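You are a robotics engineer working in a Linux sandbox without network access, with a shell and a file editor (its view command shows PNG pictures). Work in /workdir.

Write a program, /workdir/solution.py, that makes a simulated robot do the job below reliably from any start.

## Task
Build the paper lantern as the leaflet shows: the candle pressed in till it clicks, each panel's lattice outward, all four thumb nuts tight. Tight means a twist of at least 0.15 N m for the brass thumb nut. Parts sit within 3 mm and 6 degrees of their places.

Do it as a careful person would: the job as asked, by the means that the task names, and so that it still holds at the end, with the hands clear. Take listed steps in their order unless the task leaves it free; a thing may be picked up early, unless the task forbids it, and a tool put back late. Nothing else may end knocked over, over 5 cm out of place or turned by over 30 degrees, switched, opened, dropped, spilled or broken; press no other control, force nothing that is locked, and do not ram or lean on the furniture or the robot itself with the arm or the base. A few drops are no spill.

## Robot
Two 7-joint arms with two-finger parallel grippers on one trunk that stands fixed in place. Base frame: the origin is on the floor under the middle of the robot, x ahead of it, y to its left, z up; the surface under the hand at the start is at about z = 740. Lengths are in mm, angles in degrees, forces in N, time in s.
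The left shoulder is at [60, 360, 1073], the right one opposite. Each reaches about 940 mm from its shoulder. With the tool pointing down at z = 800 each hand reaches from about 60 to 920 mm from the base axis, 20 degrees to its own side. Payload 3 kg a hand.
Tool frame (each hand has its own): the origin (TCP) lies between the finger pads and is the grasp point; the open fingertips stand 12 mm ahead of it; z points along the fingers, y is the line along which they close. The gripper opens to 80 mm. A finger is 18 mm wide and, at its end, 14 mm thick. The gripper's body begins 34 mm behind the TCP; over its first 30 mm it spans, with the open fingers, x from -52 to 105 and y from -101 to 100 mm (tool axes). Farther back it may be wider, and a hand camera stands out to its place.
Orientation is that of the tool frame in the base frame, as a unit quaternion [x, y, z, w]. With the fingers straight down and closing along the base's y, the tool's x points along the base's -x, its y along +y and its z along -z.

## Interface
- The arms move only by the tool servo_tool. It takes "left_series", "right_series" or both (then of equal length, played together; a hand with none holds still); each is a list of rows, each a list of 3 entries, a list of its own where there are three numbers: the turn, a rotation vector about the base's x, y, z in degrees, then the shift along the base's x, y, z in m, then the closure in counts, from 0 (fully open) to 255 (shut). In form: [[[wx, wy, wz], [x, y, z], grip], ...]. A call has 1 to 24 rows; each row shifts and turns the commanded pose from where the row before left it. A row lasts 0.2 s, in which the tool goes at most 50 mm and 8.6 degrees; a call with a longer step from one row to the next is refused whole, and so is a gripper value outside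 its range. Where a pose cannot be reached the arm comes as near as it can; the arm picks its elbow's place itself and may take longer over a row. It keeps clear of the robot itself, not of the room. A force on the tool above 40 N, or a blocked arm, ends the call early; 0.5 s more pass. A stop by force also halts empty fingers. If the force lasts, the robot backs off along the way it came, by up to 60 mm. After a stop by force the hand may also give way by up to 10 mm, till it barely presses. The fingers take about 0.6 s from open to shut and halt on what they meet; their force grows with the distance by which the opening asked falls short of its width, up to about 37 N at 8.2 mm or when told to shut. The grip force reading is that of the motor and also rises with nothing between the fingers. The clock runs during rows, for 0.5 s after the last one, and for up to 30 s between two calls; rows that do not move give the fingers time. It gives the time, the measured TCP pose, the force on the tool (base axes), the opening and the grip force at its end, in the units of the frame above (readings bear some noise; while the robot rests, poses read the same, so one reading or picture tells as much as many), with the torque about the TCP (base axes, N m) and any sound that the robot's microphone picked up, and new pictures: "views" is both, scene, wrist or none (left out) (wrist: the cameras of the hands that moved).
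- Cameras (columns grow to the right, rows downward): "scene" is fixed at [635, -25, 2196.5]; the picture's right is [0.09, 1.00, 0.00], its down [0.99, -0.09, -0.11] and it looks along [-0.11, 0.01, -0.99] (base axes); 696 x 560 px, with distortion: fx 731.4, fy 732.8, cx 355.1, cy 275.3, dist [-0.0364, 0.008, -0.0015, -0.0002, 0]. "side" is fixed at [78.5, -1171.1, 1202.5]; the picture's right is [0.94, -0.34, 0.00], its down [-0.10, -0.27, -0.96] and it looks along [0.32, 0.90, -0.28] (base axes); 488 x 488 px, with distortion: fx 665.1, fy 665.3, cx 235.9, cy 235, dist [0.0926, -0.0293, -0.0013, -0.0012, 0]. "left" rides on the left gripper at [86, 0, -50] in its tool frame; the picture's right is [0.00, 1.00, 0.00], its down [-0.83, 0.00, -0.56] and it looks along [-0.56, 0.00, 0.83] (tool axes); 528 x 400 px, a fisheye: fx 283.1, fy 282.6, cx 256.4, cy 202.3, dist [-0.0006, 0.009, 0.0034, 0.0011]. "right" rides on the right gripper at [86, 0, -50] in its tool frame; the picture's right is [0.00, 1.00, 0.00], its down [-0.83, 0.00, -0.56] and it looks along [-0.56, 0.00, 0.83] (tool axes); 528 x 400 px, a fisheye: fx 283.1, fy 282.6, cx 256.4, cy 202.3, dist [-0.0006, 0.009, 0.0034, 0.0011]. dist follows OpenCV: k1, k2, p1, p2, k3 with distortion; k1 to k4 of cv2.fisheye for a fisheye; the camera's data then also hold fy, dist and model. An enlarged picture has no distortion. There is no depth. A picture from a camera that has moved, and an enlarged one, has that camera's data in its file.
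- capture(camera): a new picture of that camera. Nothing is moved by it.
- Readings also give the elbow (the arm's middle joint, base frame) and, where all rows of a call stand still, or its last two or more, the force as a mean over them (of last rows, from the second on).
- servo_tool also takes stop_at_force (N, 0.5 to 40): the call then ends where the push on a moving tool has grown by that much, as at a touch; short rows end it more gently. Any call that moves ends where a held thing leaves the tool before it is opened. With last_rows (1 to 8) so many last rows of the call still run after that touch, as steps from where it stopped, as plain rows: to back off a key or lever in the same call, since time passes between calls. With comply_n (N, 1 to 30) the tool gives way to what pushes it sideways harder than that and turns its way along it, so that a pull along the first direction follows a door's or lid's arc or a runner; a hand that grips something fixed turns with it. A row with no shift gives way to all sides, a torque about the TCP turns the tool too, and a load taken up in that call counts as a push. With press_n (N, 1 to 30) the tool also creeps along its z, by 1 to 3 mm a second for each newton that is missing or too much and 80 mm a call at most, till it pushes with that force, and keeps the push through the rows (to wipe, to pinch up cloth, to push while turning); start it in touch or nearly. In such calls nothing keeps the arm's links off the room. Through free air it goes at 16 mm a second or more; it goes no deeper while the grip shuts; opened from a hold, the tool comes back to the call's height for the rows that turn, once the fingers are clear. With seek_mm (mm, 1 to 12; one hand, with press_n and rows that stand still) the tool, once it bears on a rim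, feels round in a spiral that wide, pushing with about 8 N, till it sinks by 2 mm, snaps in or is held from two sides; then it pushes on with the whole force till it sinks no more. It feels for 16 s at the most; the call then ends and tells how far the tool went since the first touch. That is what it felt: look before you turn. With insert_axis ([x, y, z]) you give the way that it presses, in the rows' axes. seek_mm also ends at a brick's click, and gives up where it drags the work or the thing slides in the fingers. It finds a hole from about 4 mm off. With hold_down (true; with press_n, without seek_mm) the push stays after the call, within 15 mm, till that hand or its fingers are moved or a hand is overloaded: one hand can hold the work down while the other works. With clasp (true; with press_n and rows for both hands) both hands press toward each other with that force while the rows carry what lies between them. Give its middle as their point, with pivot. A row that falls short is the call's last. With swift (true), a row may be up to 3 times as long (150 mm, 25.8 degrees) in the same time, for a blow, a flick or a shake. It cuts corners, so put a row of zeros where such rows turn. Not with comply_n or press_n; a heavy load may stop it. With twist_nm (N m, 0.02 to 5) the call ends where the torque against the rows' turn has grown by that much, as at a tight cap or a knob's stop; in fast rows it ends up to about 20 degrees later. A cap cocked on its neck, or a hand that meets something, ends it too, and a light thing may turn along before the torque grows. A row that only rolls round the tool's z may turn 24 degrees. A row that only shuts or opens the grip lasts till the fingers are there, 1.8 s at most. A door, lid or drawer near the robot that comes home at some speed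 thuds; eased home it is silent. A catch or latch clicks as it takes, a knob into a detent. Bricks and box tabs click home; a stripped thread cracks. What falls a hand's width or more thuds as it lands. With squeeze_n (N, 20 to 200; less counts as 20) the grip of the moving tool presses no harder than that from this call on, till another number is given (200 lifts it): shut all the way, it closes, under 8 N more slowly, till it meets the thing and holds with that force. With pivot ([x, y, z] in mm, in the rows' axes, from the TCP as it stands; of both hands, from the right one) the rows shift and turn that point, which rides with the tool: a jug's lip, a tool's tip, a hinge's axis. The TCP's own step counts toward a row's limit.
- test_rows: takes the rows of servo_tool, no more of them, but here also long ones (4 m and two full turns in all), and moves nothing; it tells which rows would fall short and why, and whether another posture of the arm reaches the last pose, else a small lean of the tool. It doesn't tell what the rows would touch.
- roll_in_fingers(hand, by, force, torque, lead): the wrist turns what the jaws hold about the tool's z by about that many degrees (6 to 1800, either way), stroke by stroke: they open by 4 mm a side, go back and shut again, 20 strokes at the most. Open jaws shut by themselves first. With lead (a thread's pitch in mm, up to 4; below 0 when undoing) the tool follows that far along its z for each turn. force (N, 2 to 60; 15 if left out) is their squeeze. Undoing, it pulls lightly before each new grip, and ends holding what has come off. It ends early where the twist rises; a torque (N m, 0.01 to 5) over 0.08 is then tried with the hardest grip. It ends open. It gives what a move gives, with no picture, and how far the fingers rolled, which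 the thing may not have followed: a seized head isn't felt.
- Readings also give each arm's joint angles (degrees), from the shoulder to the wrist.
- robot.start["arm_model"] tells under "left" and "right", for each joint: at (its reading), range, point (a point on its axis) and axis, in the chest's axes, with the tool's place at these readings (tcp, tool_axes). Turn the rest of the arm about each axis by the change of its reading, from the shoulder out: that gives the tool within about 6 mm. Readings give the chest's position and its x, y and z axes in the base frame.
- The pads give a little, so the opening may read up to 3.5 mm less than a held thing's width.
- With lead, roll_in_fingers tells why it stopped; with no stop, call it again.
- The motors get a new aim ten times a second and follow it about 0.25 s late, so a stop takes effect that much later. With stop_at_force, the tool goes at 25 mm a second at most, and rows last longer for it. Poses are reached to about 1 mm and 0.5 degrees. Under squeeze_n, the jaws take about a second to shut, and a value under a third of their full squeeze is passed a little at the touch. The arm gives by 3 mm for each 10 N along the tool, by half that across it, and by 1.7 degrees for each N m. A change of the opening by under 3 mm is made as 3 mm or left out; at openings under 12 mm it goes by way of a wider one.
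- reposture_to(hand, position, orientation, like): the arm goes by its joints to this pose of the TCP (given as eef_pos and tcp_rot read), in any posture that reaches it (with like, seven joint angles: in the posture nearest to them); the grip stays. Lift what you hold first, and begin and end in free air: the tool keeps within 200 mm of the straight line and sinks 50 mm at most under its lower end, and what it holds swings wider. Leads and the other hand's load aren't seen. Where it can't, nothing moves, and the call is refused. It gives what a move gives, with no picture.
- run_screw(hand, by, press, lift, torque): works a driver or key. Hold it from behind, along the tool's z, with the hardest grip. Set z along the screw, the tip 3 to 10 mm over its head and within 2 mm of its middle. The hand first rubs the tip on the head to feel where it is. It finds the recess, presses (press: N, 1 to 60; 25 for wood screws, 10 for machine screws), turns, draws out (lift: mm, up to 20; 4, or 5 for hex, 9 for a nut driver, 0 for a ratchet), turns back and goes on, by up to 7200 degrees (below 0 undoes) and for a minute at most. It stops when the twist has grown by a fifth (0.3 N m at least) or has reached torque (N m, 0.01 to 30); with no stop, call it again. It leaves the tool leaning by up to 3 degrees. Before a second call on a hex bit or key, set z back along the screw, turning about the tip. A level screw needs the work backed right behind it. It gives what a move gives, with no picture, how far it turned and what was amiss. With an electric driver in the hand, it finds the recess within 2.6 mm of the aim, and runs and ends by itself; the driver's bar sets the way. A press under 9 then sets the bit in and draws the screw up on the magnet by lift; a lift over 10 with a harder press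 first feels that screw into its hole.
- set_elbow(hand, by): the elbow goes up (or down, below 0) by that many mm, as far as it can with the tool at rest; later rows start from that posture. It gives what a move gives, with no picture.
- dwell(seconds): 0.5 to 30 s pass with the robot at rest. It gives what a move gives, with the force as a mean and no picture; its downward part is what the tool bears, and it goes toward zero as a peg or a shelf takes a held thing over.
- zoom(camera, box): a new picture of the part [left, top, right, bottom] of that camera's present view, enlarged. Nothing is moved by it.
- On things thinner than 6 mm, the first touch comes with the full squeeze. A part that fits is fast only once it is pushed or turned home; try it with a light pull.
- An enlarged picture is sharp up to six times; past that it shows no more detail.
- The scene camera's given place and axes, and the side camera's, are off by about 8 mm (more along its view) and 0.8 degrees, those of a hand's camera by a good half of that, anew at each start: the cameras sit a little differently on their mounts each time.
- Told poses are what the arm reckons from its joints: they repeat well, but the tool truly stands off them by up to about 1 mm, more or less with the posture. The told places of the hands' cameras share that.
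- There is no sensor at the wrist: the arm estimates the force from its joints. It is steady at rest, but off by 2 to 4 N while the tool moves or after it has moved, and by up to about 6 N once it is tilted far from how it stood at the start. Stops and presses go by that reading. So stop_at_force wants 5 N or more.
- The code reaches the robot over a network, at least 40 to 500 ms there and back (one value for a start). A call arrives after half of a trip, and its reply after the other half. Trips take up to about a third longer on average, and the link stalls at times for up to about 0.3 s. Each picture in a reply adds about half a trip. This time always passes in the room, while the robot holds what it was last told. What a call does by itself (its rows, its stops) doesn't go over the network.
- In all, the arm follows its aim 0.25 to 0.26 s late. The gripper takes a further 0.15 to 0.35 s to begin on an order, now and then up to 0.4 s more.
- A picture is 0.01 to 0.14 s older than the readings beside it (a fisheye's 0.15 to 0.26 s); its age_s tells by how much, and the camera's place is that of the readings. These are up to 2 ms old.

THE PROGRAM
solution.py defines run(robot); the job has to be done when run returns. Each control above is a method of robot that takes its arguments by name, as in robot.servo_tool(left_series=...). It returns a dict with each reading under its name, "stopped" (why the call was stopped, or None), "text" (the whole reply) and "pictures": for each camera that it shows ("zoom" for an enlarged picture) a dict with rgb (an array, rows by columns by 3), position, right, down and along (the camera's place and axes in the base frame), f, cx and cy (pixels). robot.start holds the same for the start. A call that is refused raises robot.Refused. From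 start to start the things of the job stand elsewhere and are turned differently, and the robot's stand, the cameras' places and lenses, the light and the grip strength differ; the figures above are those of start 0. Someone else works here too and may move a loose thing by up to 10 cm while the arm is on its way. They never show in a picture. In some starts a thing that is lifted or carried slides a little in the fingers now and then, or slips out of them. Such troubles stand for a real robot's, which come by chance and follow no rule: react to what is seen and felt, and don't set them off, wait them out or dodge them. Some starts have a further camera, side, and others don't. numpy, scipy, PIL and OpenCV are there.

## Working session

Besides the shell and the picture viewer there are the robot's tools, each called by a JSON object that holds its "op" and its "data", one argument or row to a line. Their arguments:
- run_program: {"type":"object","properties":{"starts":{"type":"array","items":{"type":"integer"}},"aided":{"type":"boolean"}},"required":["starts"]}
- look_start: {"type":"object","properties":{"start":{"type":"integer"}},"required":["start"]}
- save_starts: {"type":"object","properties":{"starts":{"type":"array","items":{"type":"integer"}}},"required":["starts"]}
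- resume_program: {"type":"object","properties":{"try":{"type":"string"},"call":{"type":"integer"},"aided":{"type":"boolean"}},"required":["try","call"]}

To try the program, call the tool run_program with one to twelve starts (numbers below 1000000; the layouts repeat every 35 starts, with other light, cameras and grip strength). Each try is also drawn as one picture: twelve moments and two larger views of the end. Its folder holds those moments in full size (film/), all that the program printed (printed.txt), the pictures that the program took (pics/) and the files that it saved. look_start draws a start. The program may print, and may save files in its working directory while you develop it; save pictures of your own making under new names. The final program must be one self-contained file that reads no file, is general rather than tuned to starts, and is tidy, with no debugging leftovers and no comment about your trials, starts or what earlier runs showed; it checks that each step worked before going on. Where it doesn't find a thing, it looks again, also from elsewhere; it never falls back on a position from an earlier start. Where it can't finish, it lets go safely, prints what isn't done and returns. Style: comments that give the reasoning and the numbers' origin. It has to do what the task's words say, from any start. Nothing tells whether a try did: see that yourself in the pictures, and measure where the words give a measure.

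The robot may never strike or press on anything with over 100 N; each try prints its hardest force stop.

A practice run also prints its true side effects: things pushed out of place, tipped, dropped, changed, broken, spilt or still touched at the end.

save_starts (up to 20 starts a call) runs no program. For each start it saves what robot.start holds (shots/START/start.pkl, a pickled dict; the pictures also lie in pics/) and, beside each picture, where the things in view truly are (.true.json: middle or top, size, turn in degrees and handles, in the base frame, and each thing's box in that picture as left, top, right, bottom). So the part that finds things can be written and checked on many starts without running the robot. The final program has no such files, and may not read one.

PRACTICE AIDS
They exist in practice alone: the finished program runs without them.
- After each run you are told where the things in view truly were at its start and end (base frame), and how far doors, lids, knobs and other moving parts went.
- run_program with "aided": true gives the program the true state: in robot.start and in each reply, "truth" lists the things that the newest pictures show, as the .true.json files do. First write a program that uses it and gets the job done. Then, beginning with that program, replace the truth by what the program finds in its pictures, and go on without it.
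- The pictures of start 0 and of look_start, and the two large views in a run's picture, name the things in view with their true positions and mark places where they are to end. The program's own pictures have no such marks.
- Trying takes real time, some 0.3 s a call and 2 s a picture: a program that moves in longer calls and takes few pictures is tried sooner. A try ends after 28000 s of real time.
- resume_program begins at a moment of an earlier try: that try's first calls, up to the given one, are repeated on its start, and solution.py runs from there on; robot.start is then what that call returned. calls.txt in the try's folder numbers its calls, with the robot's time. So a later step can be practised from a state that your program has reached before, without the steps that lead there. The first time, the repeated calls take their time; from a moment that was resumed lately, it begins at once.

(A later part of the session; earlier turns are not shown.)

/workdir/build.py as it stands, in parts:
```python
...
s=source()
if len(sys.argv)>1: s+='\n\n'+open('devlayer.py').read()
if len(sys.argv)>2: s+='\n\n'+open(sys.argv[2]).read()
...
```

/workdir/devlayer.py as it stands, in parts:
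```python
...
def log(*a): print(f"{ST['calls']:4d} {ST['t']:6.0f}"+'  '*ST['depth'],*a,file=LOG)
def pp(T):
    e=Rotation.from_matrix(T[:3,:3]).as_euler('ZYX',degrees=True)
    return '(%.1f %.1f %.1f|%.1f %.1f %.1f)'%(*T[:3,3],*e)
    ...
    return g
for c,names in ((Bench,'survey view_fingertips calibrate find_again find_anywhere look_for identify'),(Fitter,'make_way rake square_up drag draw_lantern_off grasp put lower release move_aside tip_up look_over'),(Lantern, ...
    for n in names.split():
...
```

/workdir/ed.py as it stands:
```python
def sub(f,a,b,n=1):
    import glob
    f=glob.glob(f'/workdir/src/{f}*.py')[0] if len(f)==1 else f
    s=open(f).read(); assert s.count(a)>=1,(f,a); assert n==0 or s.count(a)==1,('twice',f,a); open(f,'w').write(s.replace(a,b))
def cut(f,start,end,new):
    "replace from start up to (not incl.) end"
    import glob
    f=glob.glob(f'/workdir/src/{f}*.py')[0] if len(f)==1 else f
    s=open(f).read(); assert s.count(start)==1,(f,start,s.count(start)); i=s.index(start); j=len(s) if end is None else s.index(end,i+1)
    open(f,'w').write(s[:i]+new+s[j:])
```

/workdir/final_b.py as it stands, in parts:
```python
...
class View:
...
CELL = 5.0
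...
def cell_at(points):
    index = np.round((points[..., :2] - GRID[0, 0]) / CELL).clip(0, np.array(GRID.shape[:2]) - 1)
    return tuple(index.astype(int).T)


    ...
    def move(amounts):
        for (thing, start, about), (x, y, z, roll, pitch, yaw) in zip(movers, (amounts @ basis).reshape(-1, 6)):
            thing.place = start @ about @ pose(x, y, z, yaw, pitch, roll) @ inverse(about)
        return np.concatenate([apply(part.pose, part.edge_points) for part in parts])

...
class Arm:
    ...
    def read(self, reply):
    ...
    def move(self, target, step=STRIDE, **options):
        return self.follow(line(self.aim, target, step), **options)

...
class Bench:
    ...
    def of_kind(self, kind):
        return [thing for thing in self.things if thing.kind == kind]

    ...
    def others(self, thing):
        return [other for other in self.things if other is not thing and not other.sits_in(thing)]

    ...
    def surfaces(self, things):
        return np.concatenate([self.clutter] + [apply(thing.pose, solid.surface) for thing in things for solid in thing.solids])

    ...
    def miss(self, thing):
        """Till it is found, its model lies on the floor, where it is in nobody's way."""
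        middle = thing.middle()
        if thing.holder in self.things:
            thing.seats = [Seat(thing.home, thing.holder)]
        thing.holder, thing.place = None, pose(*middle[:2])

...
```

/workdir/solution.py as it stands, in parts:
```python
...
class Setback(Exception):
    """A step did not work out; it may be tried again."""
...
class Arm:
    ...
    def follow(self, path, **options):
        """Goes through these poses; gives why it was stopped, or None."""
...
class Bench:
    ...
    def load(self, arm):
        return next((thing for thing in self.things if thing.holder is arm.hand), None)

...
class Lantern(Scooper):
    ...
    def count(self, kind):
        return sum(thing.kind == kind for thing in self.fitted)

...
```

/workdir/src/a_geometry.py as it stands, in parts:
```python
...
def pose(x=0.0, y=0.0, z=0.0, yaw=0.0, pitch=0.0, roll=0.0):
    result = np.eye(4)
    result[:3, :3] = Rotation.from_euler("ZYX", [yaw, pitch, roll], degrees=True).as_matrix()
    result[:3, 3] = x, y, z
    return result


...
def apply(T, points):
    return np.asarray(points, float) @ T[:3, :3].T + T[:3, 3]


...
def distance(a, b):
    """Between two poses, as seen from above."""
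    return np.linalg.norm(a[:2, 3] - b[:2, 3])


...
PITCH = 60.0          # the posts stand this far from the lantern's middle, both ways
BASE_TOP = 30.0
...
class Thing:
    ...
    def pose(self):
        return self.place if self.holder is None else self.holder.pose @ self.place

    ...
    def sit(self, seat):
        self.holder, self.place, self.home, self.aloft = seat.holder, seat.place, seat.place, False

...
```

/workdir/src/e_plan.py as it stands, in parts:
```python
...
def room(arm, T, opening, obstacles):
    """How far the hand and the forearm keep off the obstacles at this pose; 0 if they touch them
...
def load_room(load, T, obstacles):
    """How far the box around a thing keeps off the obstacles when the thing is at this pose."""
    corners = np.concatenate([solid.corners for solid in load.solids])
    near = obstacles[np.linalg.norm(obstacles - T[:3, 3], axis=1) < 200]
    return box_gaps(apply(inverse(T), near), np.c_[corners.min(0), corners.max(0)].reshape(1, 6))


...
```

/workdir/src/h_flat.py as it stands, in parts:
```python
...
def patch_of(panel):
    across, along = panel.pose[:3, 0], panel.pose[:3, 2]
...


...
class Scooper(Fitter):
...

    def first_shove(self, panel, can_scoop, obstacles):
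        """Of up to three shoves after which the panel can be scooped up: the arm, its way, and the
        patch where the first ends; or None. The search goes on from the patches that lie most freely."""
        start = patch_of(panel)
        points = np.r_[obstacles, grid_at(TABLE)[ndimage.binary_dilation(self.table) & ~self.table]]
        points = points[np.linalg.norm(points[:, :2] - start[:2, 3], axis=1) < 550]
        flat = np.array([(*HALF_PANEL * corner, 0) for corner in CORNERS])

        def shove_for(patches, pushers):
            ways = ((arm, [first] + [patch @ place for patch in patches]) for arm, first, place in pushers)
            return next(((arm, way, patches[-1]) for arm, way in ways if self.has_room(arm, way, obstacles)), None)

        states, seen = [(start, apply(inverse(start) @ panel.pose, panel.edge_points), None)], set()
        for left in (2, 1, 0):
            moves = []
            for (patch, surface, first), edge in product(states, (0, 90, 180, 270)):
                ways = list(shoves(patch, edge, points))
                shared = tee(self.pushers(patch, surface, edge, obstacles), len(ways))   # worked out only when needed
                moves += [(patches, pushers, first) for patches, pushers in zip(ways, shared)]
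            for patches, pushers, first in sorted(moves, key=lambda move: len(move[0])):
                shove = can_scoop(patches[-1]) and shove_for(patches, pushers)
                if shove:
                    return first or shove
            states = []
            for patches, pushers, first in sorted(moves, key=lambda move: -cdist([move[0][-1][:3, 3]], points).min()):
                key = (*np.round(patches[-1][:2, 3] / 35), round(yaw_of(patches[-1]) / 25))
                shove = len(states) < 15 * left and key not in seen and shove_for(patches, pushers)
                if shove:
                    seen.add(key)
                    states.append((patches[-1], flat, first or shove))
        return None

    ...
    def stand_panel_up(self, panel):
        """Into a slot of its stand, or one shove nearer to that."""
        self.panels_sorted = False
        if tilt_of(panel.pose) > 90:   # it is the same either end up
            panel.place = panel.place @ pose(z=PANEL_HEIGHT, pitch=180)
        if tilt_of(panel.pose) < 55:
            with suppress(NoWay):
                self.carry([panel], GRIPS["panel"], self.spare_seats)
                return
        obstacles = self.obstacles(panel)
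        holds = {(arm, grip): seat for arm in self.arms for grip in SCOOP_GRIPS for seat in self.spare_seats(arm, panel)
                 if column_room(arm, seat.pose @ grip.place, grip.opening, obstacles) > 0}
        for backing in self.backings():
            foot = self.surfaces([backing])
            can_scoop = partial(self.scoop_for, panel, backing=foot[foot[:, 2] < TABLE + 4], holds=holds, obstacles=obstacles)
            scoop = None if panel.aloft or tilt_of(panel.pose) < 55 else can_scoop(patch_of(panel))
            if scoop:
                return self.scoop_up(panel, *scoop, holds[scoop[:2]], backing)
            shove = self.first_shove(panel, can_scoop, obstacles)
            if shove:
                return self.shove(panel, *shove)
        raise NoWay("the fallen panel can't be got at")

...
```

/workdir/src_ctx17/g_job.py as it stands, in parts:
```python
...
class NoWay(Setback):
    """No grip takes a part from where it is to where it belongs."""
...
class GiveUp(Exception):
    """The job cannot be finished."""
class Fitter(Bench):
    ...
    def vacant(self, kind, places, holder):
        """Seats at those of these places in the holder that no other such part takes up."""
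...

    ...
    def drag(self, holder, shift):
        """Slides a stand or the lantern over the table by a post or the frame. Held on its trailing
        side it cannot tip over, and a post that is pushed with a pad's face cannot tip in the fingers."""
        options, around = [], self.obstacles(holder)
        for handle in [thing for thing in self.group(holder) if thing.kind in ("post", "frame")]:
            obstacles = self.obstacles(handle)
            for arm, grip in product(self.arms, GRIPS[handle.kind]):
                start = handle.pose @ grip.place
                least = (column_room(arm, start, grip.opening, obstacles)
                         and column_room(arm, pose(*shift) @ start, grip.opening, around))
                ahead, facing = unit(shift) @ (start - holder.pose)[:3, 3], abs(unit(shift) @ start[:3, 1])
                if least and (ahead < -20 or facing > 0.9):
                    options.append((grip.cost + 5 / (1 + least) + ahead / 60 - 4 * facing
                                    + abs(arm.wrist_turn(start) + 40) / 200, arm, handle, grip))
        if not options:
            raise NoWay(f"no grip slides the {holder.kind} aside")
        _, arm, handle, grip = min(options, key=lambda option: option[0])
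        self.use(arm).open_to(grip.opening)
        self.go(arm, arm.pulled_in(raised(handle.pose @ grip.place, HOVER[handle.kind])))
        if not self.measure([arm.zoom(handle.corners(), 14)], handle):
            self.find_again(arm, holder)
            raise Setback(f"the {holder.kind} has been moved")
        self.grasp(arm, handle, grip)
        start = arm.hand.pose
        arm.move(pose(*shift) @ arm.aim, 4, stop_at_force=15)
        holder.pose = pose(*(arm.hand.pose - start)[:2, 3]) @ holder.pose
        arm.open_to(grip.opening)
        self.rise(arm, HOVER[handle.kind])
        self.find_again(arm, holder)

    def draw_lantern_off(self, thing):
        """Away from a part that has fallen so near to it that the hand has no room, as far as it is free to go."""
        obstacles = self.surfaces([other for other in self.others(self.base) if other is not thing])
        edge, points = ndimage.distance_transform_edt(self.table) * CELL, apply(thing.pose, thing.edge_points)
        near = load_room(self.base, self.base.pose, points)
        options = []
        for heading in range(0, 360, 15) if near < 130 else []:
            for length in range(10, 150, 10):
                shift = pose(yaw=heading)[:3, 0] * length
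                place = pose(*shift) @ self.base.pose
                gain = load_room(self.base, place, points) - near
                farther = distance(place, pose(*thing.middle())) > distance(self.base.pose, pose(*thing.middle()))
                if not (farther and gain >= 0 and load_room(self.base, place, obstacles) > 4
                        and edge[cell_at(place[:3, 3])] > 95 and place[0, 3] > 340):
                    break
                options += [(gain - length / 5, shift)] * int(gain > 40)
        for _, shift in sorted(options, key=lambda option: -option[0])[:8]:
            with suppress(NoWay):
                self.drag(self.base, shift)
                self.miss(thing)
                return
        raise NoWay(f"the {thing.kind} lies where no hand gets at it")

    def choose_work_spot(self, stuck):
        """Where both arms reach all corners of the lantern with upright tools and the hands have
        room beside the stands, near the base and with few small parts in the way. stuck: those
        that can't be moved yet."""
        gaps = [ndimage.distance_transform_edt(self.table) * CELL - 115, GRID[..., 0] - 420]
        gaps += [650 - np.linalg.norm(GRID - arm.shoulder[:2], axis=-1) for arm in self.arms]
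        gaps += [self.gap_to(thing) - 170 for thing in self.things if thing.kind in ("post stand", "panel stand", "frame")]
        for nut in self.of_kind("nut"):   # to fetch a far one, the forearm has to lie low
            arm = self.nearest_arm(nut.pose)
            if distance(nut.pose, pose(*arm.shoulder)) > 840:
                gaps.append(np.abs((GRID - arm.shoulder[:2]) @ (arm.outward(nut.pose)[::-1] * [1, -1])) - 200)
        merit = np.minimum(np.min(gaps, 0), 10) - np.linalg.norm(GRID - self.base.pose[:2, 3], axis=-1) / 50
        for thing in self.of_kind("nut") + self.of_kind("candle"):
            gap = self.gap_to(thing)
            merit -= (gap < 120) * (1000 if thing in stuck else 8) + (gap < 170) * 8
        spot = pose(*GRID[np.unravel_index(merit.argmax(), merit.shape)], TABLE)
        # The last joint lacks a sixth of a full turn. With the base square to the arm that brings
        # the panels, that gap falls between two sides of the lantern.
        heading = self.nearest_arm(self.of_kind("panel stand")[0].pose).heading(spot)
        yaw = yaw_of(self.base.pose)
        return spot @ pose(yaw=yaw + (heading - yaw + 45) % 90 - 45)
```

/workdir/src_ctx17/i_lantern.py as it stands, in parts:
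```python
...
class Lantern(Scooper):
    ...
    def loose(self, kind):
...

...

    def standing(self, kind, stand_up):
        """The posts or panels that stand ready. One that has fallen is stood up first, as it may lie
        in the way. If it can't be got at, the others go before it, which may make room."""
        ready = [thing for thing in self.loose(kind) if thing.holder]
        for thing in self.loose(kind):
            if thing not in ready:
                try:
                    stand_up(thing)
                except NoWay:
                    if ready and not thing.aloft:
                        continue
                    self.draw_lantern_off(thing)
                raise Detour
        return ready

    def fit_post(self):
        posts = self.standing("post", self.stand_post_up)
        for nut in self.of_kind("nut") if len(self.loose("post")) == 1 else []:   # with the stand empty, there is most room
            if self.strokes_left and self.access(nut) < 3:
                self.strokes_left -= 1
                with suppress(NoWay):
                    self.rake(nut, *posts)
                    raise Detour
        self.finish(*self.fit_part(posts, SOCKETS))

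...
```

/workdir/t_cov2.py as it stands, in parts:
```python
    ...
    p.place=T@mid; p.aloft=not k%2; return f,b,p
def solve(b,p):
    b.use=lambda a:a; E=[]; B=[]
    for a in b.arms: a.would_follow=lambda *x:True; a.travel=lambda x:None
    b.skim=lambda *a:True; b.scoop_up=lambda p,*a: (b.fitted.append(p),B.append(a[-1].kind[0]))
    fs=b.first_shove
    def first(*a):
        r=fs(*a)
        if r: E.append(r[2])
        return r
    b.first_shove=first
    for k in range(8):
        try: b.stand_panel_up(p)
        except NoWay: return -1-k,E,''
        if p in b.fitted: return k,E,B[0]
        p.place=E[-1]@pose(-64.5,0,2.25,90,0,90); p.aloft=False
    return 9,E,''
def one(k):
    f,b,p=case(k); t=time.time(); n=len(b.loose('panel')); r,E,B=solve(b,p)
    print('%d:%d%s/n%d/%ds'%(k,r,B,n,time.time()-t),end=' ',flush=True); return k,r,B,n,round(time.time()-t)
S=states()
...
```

View /tmp/o.png

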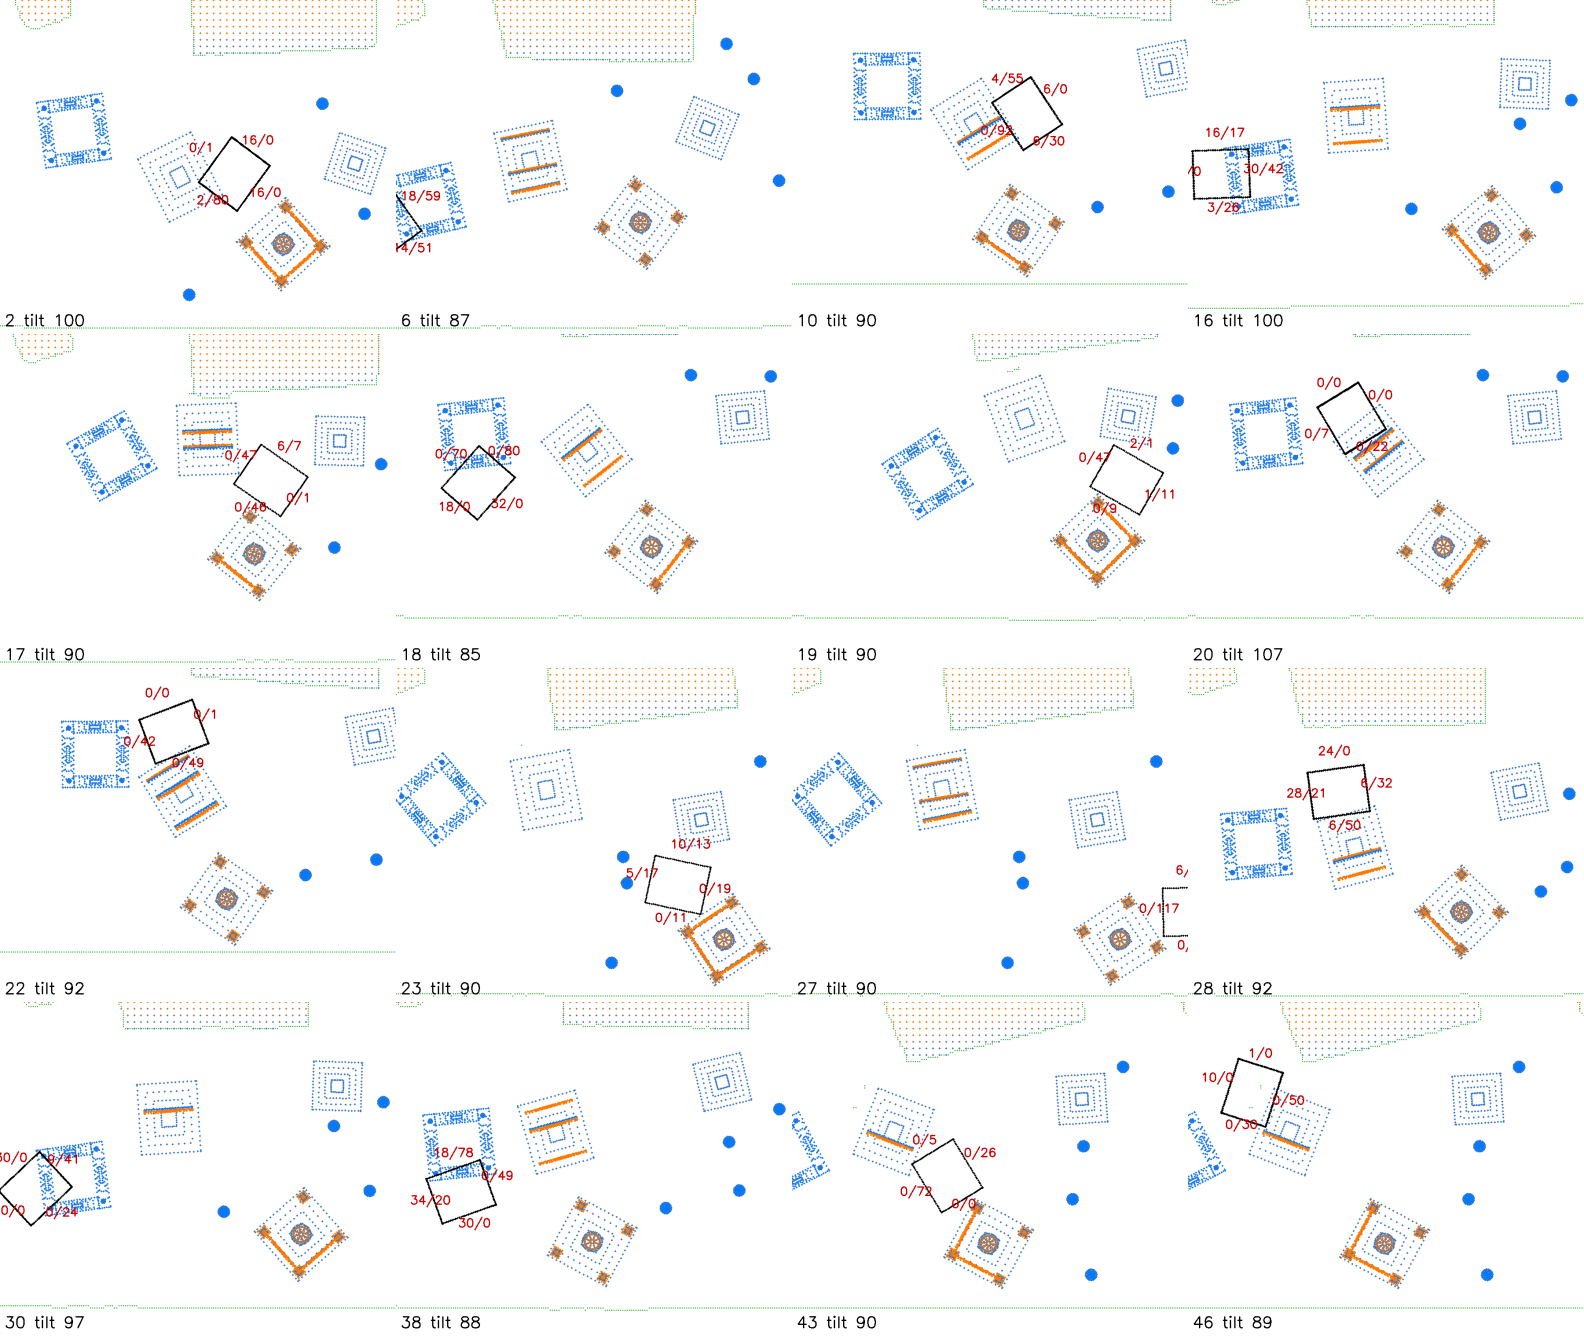

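```bash
cd /workdir && python3 - <<'E'
from ed import *
sub('src/h_flat.py','for left in (2, 1, 0):','for breadth in (30, 20, 20, 0):')
sub('src/h_flat.py','len(states) < 15 * left','len(states) < breadth')
sub('src/h_flat.py','def first_shove(self, panel, can_scoop, obstacles):','def first_shove(self, panel, backing, can_scoop, obstacles):')
sub('src/h_flat.py','self.first_shove(panel, can_scoop, obstacles)','self.first_shove(panel, backing, can_scoop, obstacles)')
sub('src/h_flat.py','''key=lambda move: -cdist([move[0][-1][:3, 3]], points).min()):''','''key=lambda move: drawback(move[0][-1])):''')
sub('src/h_flat.py','''        states, seen =''','''        def drawback(patch):
            return distance(patch, backing.pose) / 3 - min(cdist([patch[:3, 3]], points).min(), 150)

        states, seen =''')
E
(export OMP_NUM_THREADS=1; timeout 560 python3 t_cov2.py 2 6 10 16 17 18 19 20 22 23 27 28 30 38 43 46)
```

```text
2:-1/n1/5s 6:3b/n4/9s 10:-1/n3/6s 17:-1/n3/2s 18:-1/n3/0s 19:-1/n1/2s 20:-1/n3/0s 22:-1/n4/0s 16:3b/n3/17s 23:-1/n1/14s 28:3b/n3/8s 27:-1/n4/16s 30:3b/n2/4s 43:-1/n2/0s 46:-1/n2/0s 38:-1/n4/15s 
leaning (array([-1,  3]), array([7, 4]))
flat (array([-1]), array([5]))
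```

```bash
cd /workdir && grep -n "draw_lantern_off" -r src devlayer.py | cut -c1-140 && python3 - <<'E'
from ed import *
cut('src/g_job.py','    def draw_lantern_off(self, thing):','    def choose_work_spot(self, stuck):','''    def ways_off(self, neighbour, thing):
        """Shifts, the best first, that are free and take a neighbour well away from a part."""
        obstacles = self.surfaces([other for other in self.others(neighbour) if other is not thing])
        edge, points = ndimage.distance_transform_edt(self.table) * CELL, apply(thing.pose, thing.edge_points)
        near, middle, options = load_room(neighbour, neighbour.pose, points), pose(*thing.middle()), []
        for heading in range(0, 360, 15) if near < 130 else []:
            for length in range(10, 150, 10):
                shift = pose(yaw=heading)[:3, 0] * length
                place = pose(*shift) @ neighbour.pose
                gain = load_room(neighbour, place, points) - near
                if not (distance(place, middle) > distance(neighbour.pose, middle) and gain >= 0
                        and load_room(neighbour, place, obstacles) > 4 and edge[cell_at(place[:3, 3])] > 95 and place[0, 3] > 340):
                    break
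                options += [(gain - length / 5, shift)] * int(gain > 40)
        return [shift for _, shift in sorted(options, key=lambda option: -option[0])]

    def draw_off(self, thing):
        """Slides the lantern, or else the loose frame, away from a part that has fallen so near to it
        that the hand has no room."""
        for neighbour in [self.base] + [frame for frame in self.of_kind("frame") if not frame.holder and frame is not thing]:
            for shift in self.ways_off(neighbour, thing)[:8]:
                with suppress(NoWay):
                    self.drag(neighbour, shift)
                    self.miss(thing)
                    return
        raise NoWay(f"the {thing.kind} lies where no hand gets at it")

''')
s=open('src/i_lantern.py').read().replace('draw_lantern_off','draw_off'); open('src/i_lantern.py','w').write(s)
s=open('devlayer.py').read().replace('draw_lantern_off','draw_off'); open('devlayer.py','w').write(s)
cut('src/i_lantern.py','    def standing(self, kind, stand_up):','    def fit_post(self):','''    def standing(self, kind, stand_up):
        """The posts or panels that stand ready. One that has fallen is stood up first, as it may lie
        in the way. If it can't be got at, the others go before it, which may make room; where it
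        leans on something, that is the last resort."""
        ready = [thing for thing in self.loose(kind) if thing.holder]
        for thing in [thing for thing in self.loose(kind) if thing not in ready]:
            for remedy in (stand_up, self.draw_off) if thing.aloft or not ready else (stand_up,):
                with suppress(NoWay):
                    remedy(thing)
                    raise Detour
        if not ready:
            raise NoWay(f"a {kind} lies where no hand gets at it")
        return ready

''')
sub('src/g_job.py','"""Slides a stand or the lantern over the table by a post or the frame.','"""Slides a thing over the table by a post or the frame.')
s=open('t_cov2.py').read()
a=s.index('def solve'); z=s.index('def one')
s=s[:a]+'''def solve(b,p):
    b.use=lambda a:a; E=[]; B=[]; H=[]
    for a in b.arms: a.would_follow=lambda *x:True; a.travel=lambda x:None; a.open_to=lambda *x:None; a.zoom=lambda *x:None; a.move=lambda *x,**k:None
    b.go=b.grasp=b.rise=b.find_again=b.miss=lambda *a:None; b.measure=lambda *a:True
    flat=pose(-64.5,0,2.25,90,0,90); drag=b.drag
    def shove(panel,arm,way,end): panel.place=end@flat; panel.aloft=False; H.append('s')
    def dr(h,shift):
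        drag(h,shift); h.pose=pose(*shift)@h.pose; H.append('D' if h is b.base else 'F')
        if h is not b.base and p.aloft and load_room(h,pose(*-shift)@h.pose,apply(p.pose,p.edge_points))<2: p.place=patch_of(p)@flat; p.aloft=False
    b.shove=shove; b.drag=dr; b.scoop_up=lambda p,*a: (b.fitted.append(p),H.append(a[-1].kind[0].upper()+'!'))
    for k in range(14):
        try:
            q=b.standing('panel',b.stand_panel_up)[0]; H.append('o')
            q.sit(b.vacant('panel',[pose(yaw=90*k)@pose(0,-PITCH,BASE_TOP) for k in range(4)],b.base)(None,q)[0]); b.fitted.append(q)
        except Detour: pass
        except NoWay: return -1,E,''.join(H)
        if p in b.fitted: return 1,E,''.join(H)
    return 9,E,''.join(H)
'''+s[z:]
open('t_cov2.py','w').write(s)
E
sed -n '/def drag/,/options, around/p' src/g_job.py
(export OMP_NUM_THREADS=1; timeout 560 python3 t_cov2.py 2 10 17 18 19 20 22 23 27 38 43 46)
```

```text
src/g_job.py:612:    def draw_lantern_off(self, thing):
src/i_lantern.py:74:                self.draw_lantern_off((upright or things)[0])
src/i_lantern.py:169:                    self.draw_lantern_off(thing)
devlayer.py:41:for c,names in ((Bench,'survey view_fingertips calibrate find_again find_anywhere look_for identify'),(Fitter,'make_way rake 
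    def drag(self, holder, shift):
        """Slides a thing over the table by a post or the frame. Held on its trailing
        side it cannot tip over, and a post that is pushed with a pad's face cannot tip in the fingers."""
        options, around = [], self.obstacles(holder)
2:1DssB!/n1/12s 17:1ooDsB!/n3/8s 18:1FssB!/n3/4s 19:1DssB!/n1/9s 10:1DoossB!/n3/35s 22:-1Fooo/n4/12s 20:1FoosssB!/n3/19s 23:-1/n1/24s 38:1FosB!/n4/48s 43:1oDssB!/n2/11s 27:1oooDssB!/n4/91s 46:1FosssB!/n2/19s 
leaning (array([-1,  1]), array([1, 6]))
flat (array([-1,  1]), array([1, 4]))
```

```bash
cd /workdir
cat src/h_flat.py | sed -n 36,62p; sed -n '/def first_shove/,/def skim/p' src/h_flat.py; sed -n '/def standing/,/def fit_post/p' src/i_lantern.py
```

```text
    return pose(*panel.middle()[:2], TABLE, yaw)


def shoves(patch, edge, points):
    """The ways (lists of patches) in which a panel can be shoved past these points by this edge:
    round a curve and then straight on. One that lies on something must not get farther onto it."""
    start, half = patch @ pose(yaw=edge), (HALF_PANEL if edge % 180 == 0 else HALF_PANEL[::-1]) - 1.5

    def overlaps(T, runs):
        x, y, _ = apply(inverse(T), points).T
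        return (np.abs(x[np.abs(y) < half[1], None] - runs) < half[0]).sum(0)

    most, runs, back = 1.2 * overlaps(start, [0])[0], np.arange(0, 250, 8), pose(yaw=-edge)
    for side in (-1, 1):
        # Its tail swings out by 14 mm in a curve. Where something is in the way, it slides along that instead.
        hemmed_in = overlaps(start @ pose(y=-side * 14), [0])[0] > most
        centre, curve = pose(-half[0] * hemmed_in, side * SHOVE_RADIUS), []
        for turn in range(0, 61, 5):
            curve.append(start @ centre @ pose(yaw=side * turn) @ inverse(centre))
            counts = overlaps(curve[-1], runs)
            free = np.cumprod(counts <= most).sum()
            if not free:
                break
            way = [T @ back for T in curve + [curve[-1] @ pose(run) for run in runs[1:free]]]
            for k in {0, 5, 11, 18, free - 1} if turn or side > 0 else []:
                if k < free and counts[k] == 0 and k + turn > 0:
                    yield way[:len(curve) + k]
    def first_shove(self, panel, backing, can_scoop, obstacles):
        """Of up to three shoves after which the panel can be scooped up: the arm, its way, and the
        patch where the first ends; or None. The search goes on from the patches that lie most freely."""
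        start = patch_of(panel)
        points = np.r_[obstacles, grid_at(TABLE)[ndimage.binary_dilation(self.table) & ~self.table]]
        points = points[np.linalg.norm(points[:, :2] - start[:2, 3], axis=1) < 550]
        flat = np.array([(*HALF_PANEL * corner, 0) for corner in CORNERS])

        def shove_for(patches, pushers):
            ways = ((arm, [first] + [patch @ place for patch in patches]) for arm, first, place in pushers)
            return next(((arm, way, patches[-1]) for arm, way in ways if self.has_room(arm, way, obstacles)), None)

        def drawback(patch):
            return distance(patch, backing.pose) / 3 - min(cdist([patch[:3, 3]], points).min(), 150)

        states, seen = [(start, apply(inverse(start) @ panel.pose, panel.edge_points), None)], set()
        for breadth in (30, 20, 20, 0):
            moves = []
            for (patch, surface, first), edge in product(states, (0, 90, 180, 270)):
                ways = list(shoves(patch, edge, points))
                shared = tee(self.pushers(patch, surface, edge, obstacles), len(ways))   # worked out only when needed
                moves += [(patches, pushers, first) for patches, pushers in zip(ways, shared)]
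            for patches, pushers, first in sorted(moves, key=lambda move: len(move[0])):
                shove = can_scoop(patches[-1]) and shove_for(patches, pushers)
                if shove:
                    return first or shove
            states = []
            for patches, pushers, first in sorted(moves, key=lambda move: drawback(move[0][-1])):
                key = (*np.round(patches[-1][:2, 3] / 35), round(yaw_of(patches[-1]) / 25))
                shove = len(states) < breadth and key not in seen and shove_for(patches, pushers)
                if shove:
                    seen.add(key)
                    states.append((patches[-1], flat, first or shove))
        return None

    def skim(self, arm, way, gap):
    def standing(self, kind, stand_up):
        """The posts or panels that stand ready. One that has fallen is stood up first, as it may lie
        in the way. If it can't be got at, the others go before it, which may make room; where it
        leans on something, that is the last resort."""
        ready = [thing for thing in self.loose(kind) if thing.holder]
        for thing in [thing for thing in self.loose(kind) if thing not in ready]:
            for remedy in (stand_up, self.draw_off) if thing.aloft or not ready else (stand_up,):
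                with suppress(NoWay):
                    remedy(thing)
                    raise Detour
        if not ready:
            raise NoWay(f"a {kind} lies where no hand gets at it")
        return ready

    def fit_post(self):
```

```bash
cd /workdir && python3 - <<'E'
from ed import *
sub('src/h_flat.py','''"""Of up to three shoves after which the panel can be scooped up: the arm, its way, and the
        patch where the first ends; or None. The search goes on from the patches that lie most freely."""''','''"""Of up to four shoves after which the panel can be scooped up: the arm, its way, and the patch
        where the first ends; or None. The search goes on from patches that lie freely and near the backing."""''')
sub('src/g_job.py','''"""Slides a thing over the table by a post or the frame. Held on its trailing
        side it cannot tip over,''','''"""Slides a thing over the table by a post or the frame. Held on its trailing side
        it cannot tip over,''')
E
cat > x_stress.py <<'E'
# full job with staged panel drops at random rows; stops after the frame unless the lantern was drawn off
_tr=Arm.travel; SG=dict(left=2,count=None)
def tr(s,path):
    b=ST['job']; th=b.load(s)
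    if SG['count'] is None: SG['rng']=np.random.default_rng(int(abs(np.sum(b.robot.start['right_joint angles']))*100)+7); SG['count']=int(SG['rng'].integers(0,120))
    if th is not None and th.kind=='panel' and SG['left'] and s.closure==255 and s.opening>2.5 and th not in SG.setdefault('done',[]):
        if SG['count']<len(path):
            _tr(s,path[:SG['count']+1]); SG['left']-=1; SG['count']=int(SG['rng'].integers(0,60)); SG['done'].append(th)
            print('drop',pp(th.pose)); log('DROP',pp(th.pose))
            s.closure=int(255*(1-(s.opening+8)/80)); s.follow([s.aim]*5); s.closure=255; s.follow([s.aim]*5)
            raise Setback('staged')
        SG['count']-=len(path)
    _tr(s,path)
Arm.travel=tr
_fo=Arm.follow
def fo(s,path,**k):
    r=_fo(s,path,**k)
    if k.get('stop_at_force')==25: log('follow',len(path),r,pp(s.hand.pose),'goal',pp(path[-1]),'F',s.reply[s.name+'_ft_force'],np.round(s.joints))
    return r
Arm.follow=fo
_fn=Lantern.fit_nut
def fn(s):
    if distance(s.base.pose,s.work_spot)<40 and not s.count('nut'): raise GiveUp('stress test over')
    return _fn(s)
Lantern.fit_nut=fn
_pr=print; _seen=[]
def print(*a):
    t=' '.join(map(str,a))
    if _seen.count(t)<2: _pr(t)
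    _seen.append(t)
E
sed -i "s/stand_panel_up scoop_up first_shove skim/stand_panel_up scoop_up shove first_shove skim/" devlayer.py
python3 build.py dev x_stress.py && python3 -c "import ast;ast.parse(open('solution.py').read())" && cp -r src src_ctx18
```

```text
(no output)
```

{"op": "run_program", "data": {
  "starts": [169,170,171,172,173,174,175,176,177,178,179,180]
}}

```text
start 169: the program crashed; ended at 0 s after 0 calls; force stops 0; side effects: none; picture: runs/078_start169/film.png
truly, at the start (base frame, mm): lantern base middle [660.0, 140.0, 760.0], turned -90.0 degrees; lantern post middle [686.0, -38.0, 835.0], turned -34.0 degrees; paper panel middle [540.0, 343.0, 812.0], turned -88.0 degrees; lantern post middle [652.0, -87.0, 835.0], turned -124.0 degrees; paper panel middle [585.0, 344.0, 812.0], turned -88.0 degrees; lantern post middle [701.0, -121.0, 835.0], turned 56.0 degrees; paper panel middle [620.0, 346.0, 812.0], turned -88.0 degrees; lantern post middle [735.0, -72.0, 835.0], turned 146.0 degrees; paper panel middle [665.0, 347.0, 812.0], turned -88.0 degrees; lantern top frame middle [627.0, 582.0, 747.0], turned -161.0 degrees; candle middle [504.0, 207.0, 758.0], turned -158.0 degrees; brass thumb nut middle [571.0, -298.0, 748.0], turned -165.0 degrees; brass thumb nut middle [728.0, -251.0, 748.0], turned -145.0 degrees; brass thumb nut middle [774.0, 88.0, 748.0], turned 132.0 degrees; brass thumb nut middle [534.0, 73.0, 748.0], turned 147.0 degrees; post stand middle [694.0, -79.0, 754.0], turned -124.0 degrees
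truly, at the end (base frame, mm): lantern base middle [660.0, 140.0, 760.0], turned -90.0 degrees; lantern post middle [686.0, -38.0, 835.0], turned -34.0 degrees; paper panel middle [540.0, 343.0, 812.0], turned -88.0 degrees; lantern post middle [652.0, -87.0, 835.0], turned -124.0 degrees; paper panel middle [585.0, 344.0, 812.0], turned -88.0 degrees; lantern post middle [701.0, -121.0, 835.0], turned 56.0 degrees; paper panel middle [620.0, 346.0, 812.0], turned -88.0 degrees; lantern post middle [735.0, -72.0, 835.0], turned 146.0 degrees; paper panel middle [665.0, 347.0, 812.0], turned -88.0 degrees; lantern top frame middle [627.0, 582.0, 747.0], turned -161.0 degrees; candle middle [504.0, 207.0, 758.0], turned -158.0 degrees; brass thumb nut middle [571.0, -298.0, 748.0], turned -165.0 degrees; brass thumb nut middle [728.0, -251.0, 748.0], turned -145.0 degrees; brass thumb nut middle [774.0, 88.0, 748.0], turned 132.0 degrees; brass thumb nut middle [534.0, 73.0, 748.0], turned 147.0 degrees; post stand middle [694.0, -79.0, 754.0], turned -124.0 degrees
Traceback (most recent call last):
  File "solution.py", line 2937, in run
    try: _run(Spy(robot))
         ~~~~^^^^^^^^^^^^
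  File "solution.py", line 2849, in run
    lantern.build()
    ~~~~~~~~~~~~~^^
  File "solution.py", line 2767, in build
    self.attempt(self.survey, lambda: self.surveyed, 3)
    ~~~~~~~~~~~~^^^^^^^^^^^^^^^^^^^^^^^^^^^^^^^^^^^^^^^
  File "solution.py", line 2957, in attempt
    return _attempt(s,st,done,tries)
  File "solution.py", line 2783, in attempt
    step()
    ~~~~^^
  File "solution.py", line 2956, in st
    step()
    ~~~~^^
  File "solution.py", line 2886, in g
    if enter: log('>',name,*[sh(x) for x in a]); ST['depth']+=1
              ~~~^^^^^^^^^^^^^^^^^^^^^^^^^^^^^^
  File "solution.py", line 2860, in log
    def log(*a): print(f"{ST['calls']:4d} {ST['t']:6.0f}"+'  '*ST['depth'],*a,file=LOG)
                 ~~~~~^^^^^^^^^^^^^^^^^^^^^^^^^^^^^^^^^^^^^^^^^^^^^^^^^^^^^^^^^^^^^^^^^
TypeError: print() got an unexpected keyword argument 'file'

During handling of the above exception, another exception occurred:

Traceback (most recent call last):
  File "solution.py", line 2938, in run
    except Exception: log(traceback.format_exc()); print(traceback.format_exc()[-600:])
                      ~~~^^^^^^^^^^^^^^^^^^^^^^^^
  File "solution.py", line 2860, in log
    def log(*a): print(f"{ST['calls']:4d} {ST['t']:6.0f}"+'  '*ST['depth'],*a,file=LOG)
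                 ~~~~~^^^^^^^^^^^^^^^^^^^^^^^^^^^^^^^^^^^^^^^^^^^^^^^^^^^^^^^^^^^^^^^^^
TypeError: print() got an unexpected keyword argument 'file'

start 170: the program crashed; ended at 0 s after 0 calls; force stops 0; side effects: none; picture: runs/078_start170/film.png
truly, at the start (base frame, mm): lantern base middle [556.0, 15.0, 760.0], turned -92.0 degrees; lantern post middle [711.0, -138.0, 835.0], turned 6.0 degrees; paper panel middle [574.0, 203.0, 812.0], turned -81.0 degrees; lantern post middle [717.0, -198.0, 835.0], turned -84.0 degrees; paper panel middle [618.0, 210.0, 812.0], turned -81.0 degrees; lantern post middle [777.0, -192.0, 835.0], turned 96.0 degrees; paper panel middle [653.0, 215.0, 812.0], turned -81.0 degrees; lantern post middle [771.0, -132.0, 835.0], turned -174.0 degrees; paper panel middle [697.0, 222.0, 812.0], turned -81.0 degrees; lantern top frame middle [408.0, 315.0, 747.0], turned -118.0 degrees; candle middle [635.0, -373.0, 758.0], turned 155.0 degrees; brass thumb nut middle [531.0, -107.0, 748.0], turned 123.0 degrees; brass thumb nut middle [638.0, -188.0, 748.0], turned -37.0 degrees; brass thumb nut middle [708.0, 51.0, 748.0], turned -130.0 degrees; brass thumb nut middle [673.0, -66.0, 748.0], turned 39.0 degrees; panel stand middle [635.0, 212.0, 753.0], turned -81.0 degrees
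truly, at the end (base frame, mm): lantern base middle [556.0, 15.0, 760.0], turned -92.0 degrees; lantern post middle [711.0, -138.0, 835.0], turned 6.0 degrees; paper panel middle [574.0, 203.0, 812.0], turned -81.0 degrees; lantern post middle [717.0, -198.0, 835.0], turned -84.0 degrees; paper panel middle [618.0, 210.0, 812.0], turned -81.0 degrees; lantern post middle [777.0, -192.0, 835.0], turned 96.0 degrees; paper panel middle [653.0, 215.0, 812.0], turned -81.0 degrees; lantern post middle [771.0, -132.0, 835.0], turned -174.0 degrees; paper panel middle [697.0, 222.0, 812.0], turned -81.0 degrees; lantern top frame middle [408.0, 315.0, 747.0], turned -118.0 degrees; candle middle [635.0, -373.0, 758.0], turned 155.0 degrees; brass thumb nut middle [531.0, -107.0, 748.0], turned 123.0 degrees; brass thumb nut middle [638.0, -188.0, 748.0], turned -37.0 degrees; brass thumb nut middle [708.0, 51.0, 748.0], turned -130.0 degrees; brass thumb nut middle [673.0, -66.0, 748.0], turned 39.0 degrees; panel stand middle [635.0, 212.0, 753.0], turned -81.0 degrees
Traceback (most recent call last):
  File "solution.py", line 2937, in run
    try: _run(Spy(robot))
         ~~~~^^^^^^^^^^^^
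  File "solution.py", line 2849, in run
    lantern.build()
    ~~~~~~~~~~~~~^^
  File "solution.py", line 2767, in build
    self.attempt(self.survey, lambda: self.surveyed, 3)
    ~~~~~~~~~~~~^^^^^^^^^^^^^^^^^^^^^^^^^^^^^^^^^^^^^^^
  File "solution.py", line 2957, in attempt
    return _attempt(s,st,done,tries)
  File "solution.py", line 2783, in attempt
    step()
    ~~~~^^
  File "solution.py", line 2956, in st
    step()
    ~~~~^^
  File "solution.py", line 2886, in g
    if enter: log('>',name,*[sh(x) for x in a]); ST['depth']+=1
              ~~~^^^^^^^^^^^^^^^^^^^^^^^^^^^^^^
  File "solution.py", line 2860, in log
    def log(*a): print(f"{ST['calls']:4d} {ST['t']:6.0f}"+'  '*ST['depth'],*a,file=LOG)
                 ~~~~~^^^^^^^^^^^^^^^^^^^^^^^^^^^^^^^^^^^^^^^^^^^^^^^^^^^^^^^^^^^^^^^^^
TypeError: print() got an unexpected keyword argument 'file'

During handling of the above exception, another exception occurred:

Traceback (most recent call last):
  File "solution.py", line 2938, in run
    except Exception: log(traceback.format_exc()); print(traceback.format_exc()[-600:])
                      ~~~^^^^^^^^^^^^^^^^^^^^^^^^
  File "solution.py", line 2860, in log
    def log(*a): print(f"{ST['calls']:4d} {ST['t']:6.0f}"+'  '*ST['depth'],*a,file=LOG)
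                 ~~~~~^^^^^^^^^^^^^^^^^^^^^^^^^^^^^^^^^^^^^^^^^^^^^^^^^^^^^^^^^^^^^^^^^
TypeError: print() got an unexpected keyword argument 'file'

start 171: the program crashed; ended at 0 s after 0 calls; force stops 0; side effects: none; picture: runs/078_start171/film.png
truly, at the start (base frame, mm): lantern base middle [791.0, 99.0, 760.0], turned 12.0 degrees; lantern post middle [792.0, -45.0, 835.0], turned -2.0 degrees; paper panel middle [638.0, 295.0, 812.0], turned -86.0 degrees; lantern post middle [790.0, -105.0, 835.0], turned -92.0 degrees; paper panel middle [683.0, 298.0, 812.0], turned -86.0 degrees; lantern post middle [850.0, -108.0, 835.0], turned 88.0 degrees; paper panel middle [718.0, 301.0, 812.0], turned -86.0 degrees; lantern post middle [852.0, -48.0, 835.0], turned 178.0 degrees; paper panel middle [762.0, 304.0, 812.0], turned -86.0 degrees; lantern top frame middle [837.0, 529.0, 747.0], turned -77.0 degrees; candle middle [832.0, -196.0, 758.0], turned -2.0 degrees; brass thumb nut middle [522.0, 20.0, 748.0], turned -142.0 degrees; brass thumb nut middle [640.0, 124.0, 748.0], turned 143.0 degrees; brass thumb nut middle [743.0, -180.0, 748.0], turned -109.0 degrees; brass thumb nut middle [923.0, -251.0, 748.0], turned 98.0 degrees; panel stand middle [700.0, 299.0, 753.0], turned -86.0 degrees
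truly, at the end (base frame, mm): lantern base middle [791.0, 99.0, 760.0], turned 12.0 degrees; lantern post middle [792.0, -45.0, 835.0], turned -2.0 degrees; paper panel middle [638.0, 295.0, 812.0], turned -86.0 degrees; lantern post middle [790.0, -105.0, 835.0], turned -92.0 degrees; paper panel middle [683.0, 298.0, 812.0], turned -86.0 degrees; lantern post middle [850.0, -108.0, 835.0], turned 88.0 degrees; paper panel middle [718.0, 301.0, 812.0], turned -86.0 degrees; lantern post middle [852.0, -48.0, 835.0], turned 178.0 degrees; paper panel middle [762.0, 304.0, 812.0], turned -86.0 degrees; lantern top frame middle [837.0, 529.0, 747.0], turned -77.0 degrees; candle middle [832.0, -196.0, 758.0], turned -2.0 degrees; brass thumb nut middle [522.0, 20.0, 748.0], turned -142.0 degrees; brass thumb nut middle [640.0, 124.0, 748.0], turned 143.0 degrees; brass thumb nut middle [743.0, -180.0, 748.0], turned -109.0 degrees; brass thumb nut middle [923.0, -251.0, 748.0], turned 98.0 degrees; panel stand middle [700.0, 299.0, 753.0], turned -86.0 degrees
Traceback (most recent call last):
  File "solution.py", line 2937, in run
    try: _run(Spy(robot))
         ~~~~^^^^^^^^^^^^
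  File "solution.py", line 2849, in run
    lantern.build()
    ~~~~~~~~~~~~~^^
  File "solution.py", line 2767, in build
    self.attempt(self.survey, lambda: self.surveyed, 3)
    ~~~~~~~~~~~~^^^^^^^^^^^^^^^^^^^^^^^^^^^^^^^^^^^^^^^
  File "solution.py", line 2957, in attempt
    return _attempt(s,st,done,tries)
  File "solution.py", line 2783, in attempt
    step()
    ~~~~^^
  File "solution.py", line 2956, in st
    step()
    ~~~~^^
  File "solution.py", line 2886, in g
    if enter: log('>',name,*[sh(x) for x in a]); ST['depth']+=1
              ~~~^^^^^^^^^^^^^^^^^^^^^^^^^^^^^^
  File "solution.py", line 2860, in log
    def log(*a): print(f"{ST['calls']:4d} {ST['t']:6.0f}"+'  '*ST['depth'],*a,file=LOG)
                 ~~~~~^^^^^^^^^^^^^^^^^^^^^^^^^^^^^^^^^^^^^^^^^^^^^^^^^^^^^^^^^^^^^^^^^
TypeError: print() got an unexpected keyword argument 'file'

During handling of the above exception, another exception occurred:

Traceback (most recent call last):
  File "solution.py", line 2938, in run
    except Exception: log(traceback.format_exc()); print(traceback.format_exc()[-600:])
                      ~~~^^^^^^^^^^^^^^^^^^^^^^^^
  File "solution.py", line 2860, in log
    def log(*a): print(f"{ST['calls']:4d} {ST['t']:6.0f}"+'  '*ST['depth'],*a,file=LOG)
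                 ~~~~~^^^^^^^^^^^^^^^^^^^^^^^^^^^^^^^^^^^^^^^^^^^^^^^^^^^^^^^^^^^^^^^^^
TypeError: print() got an unexpected keyword argument 'file'

start 172: the program crashed; ended at 0 s after 0 calls; force stops 0; side effects: none; picture: runs/078_start172/film.png
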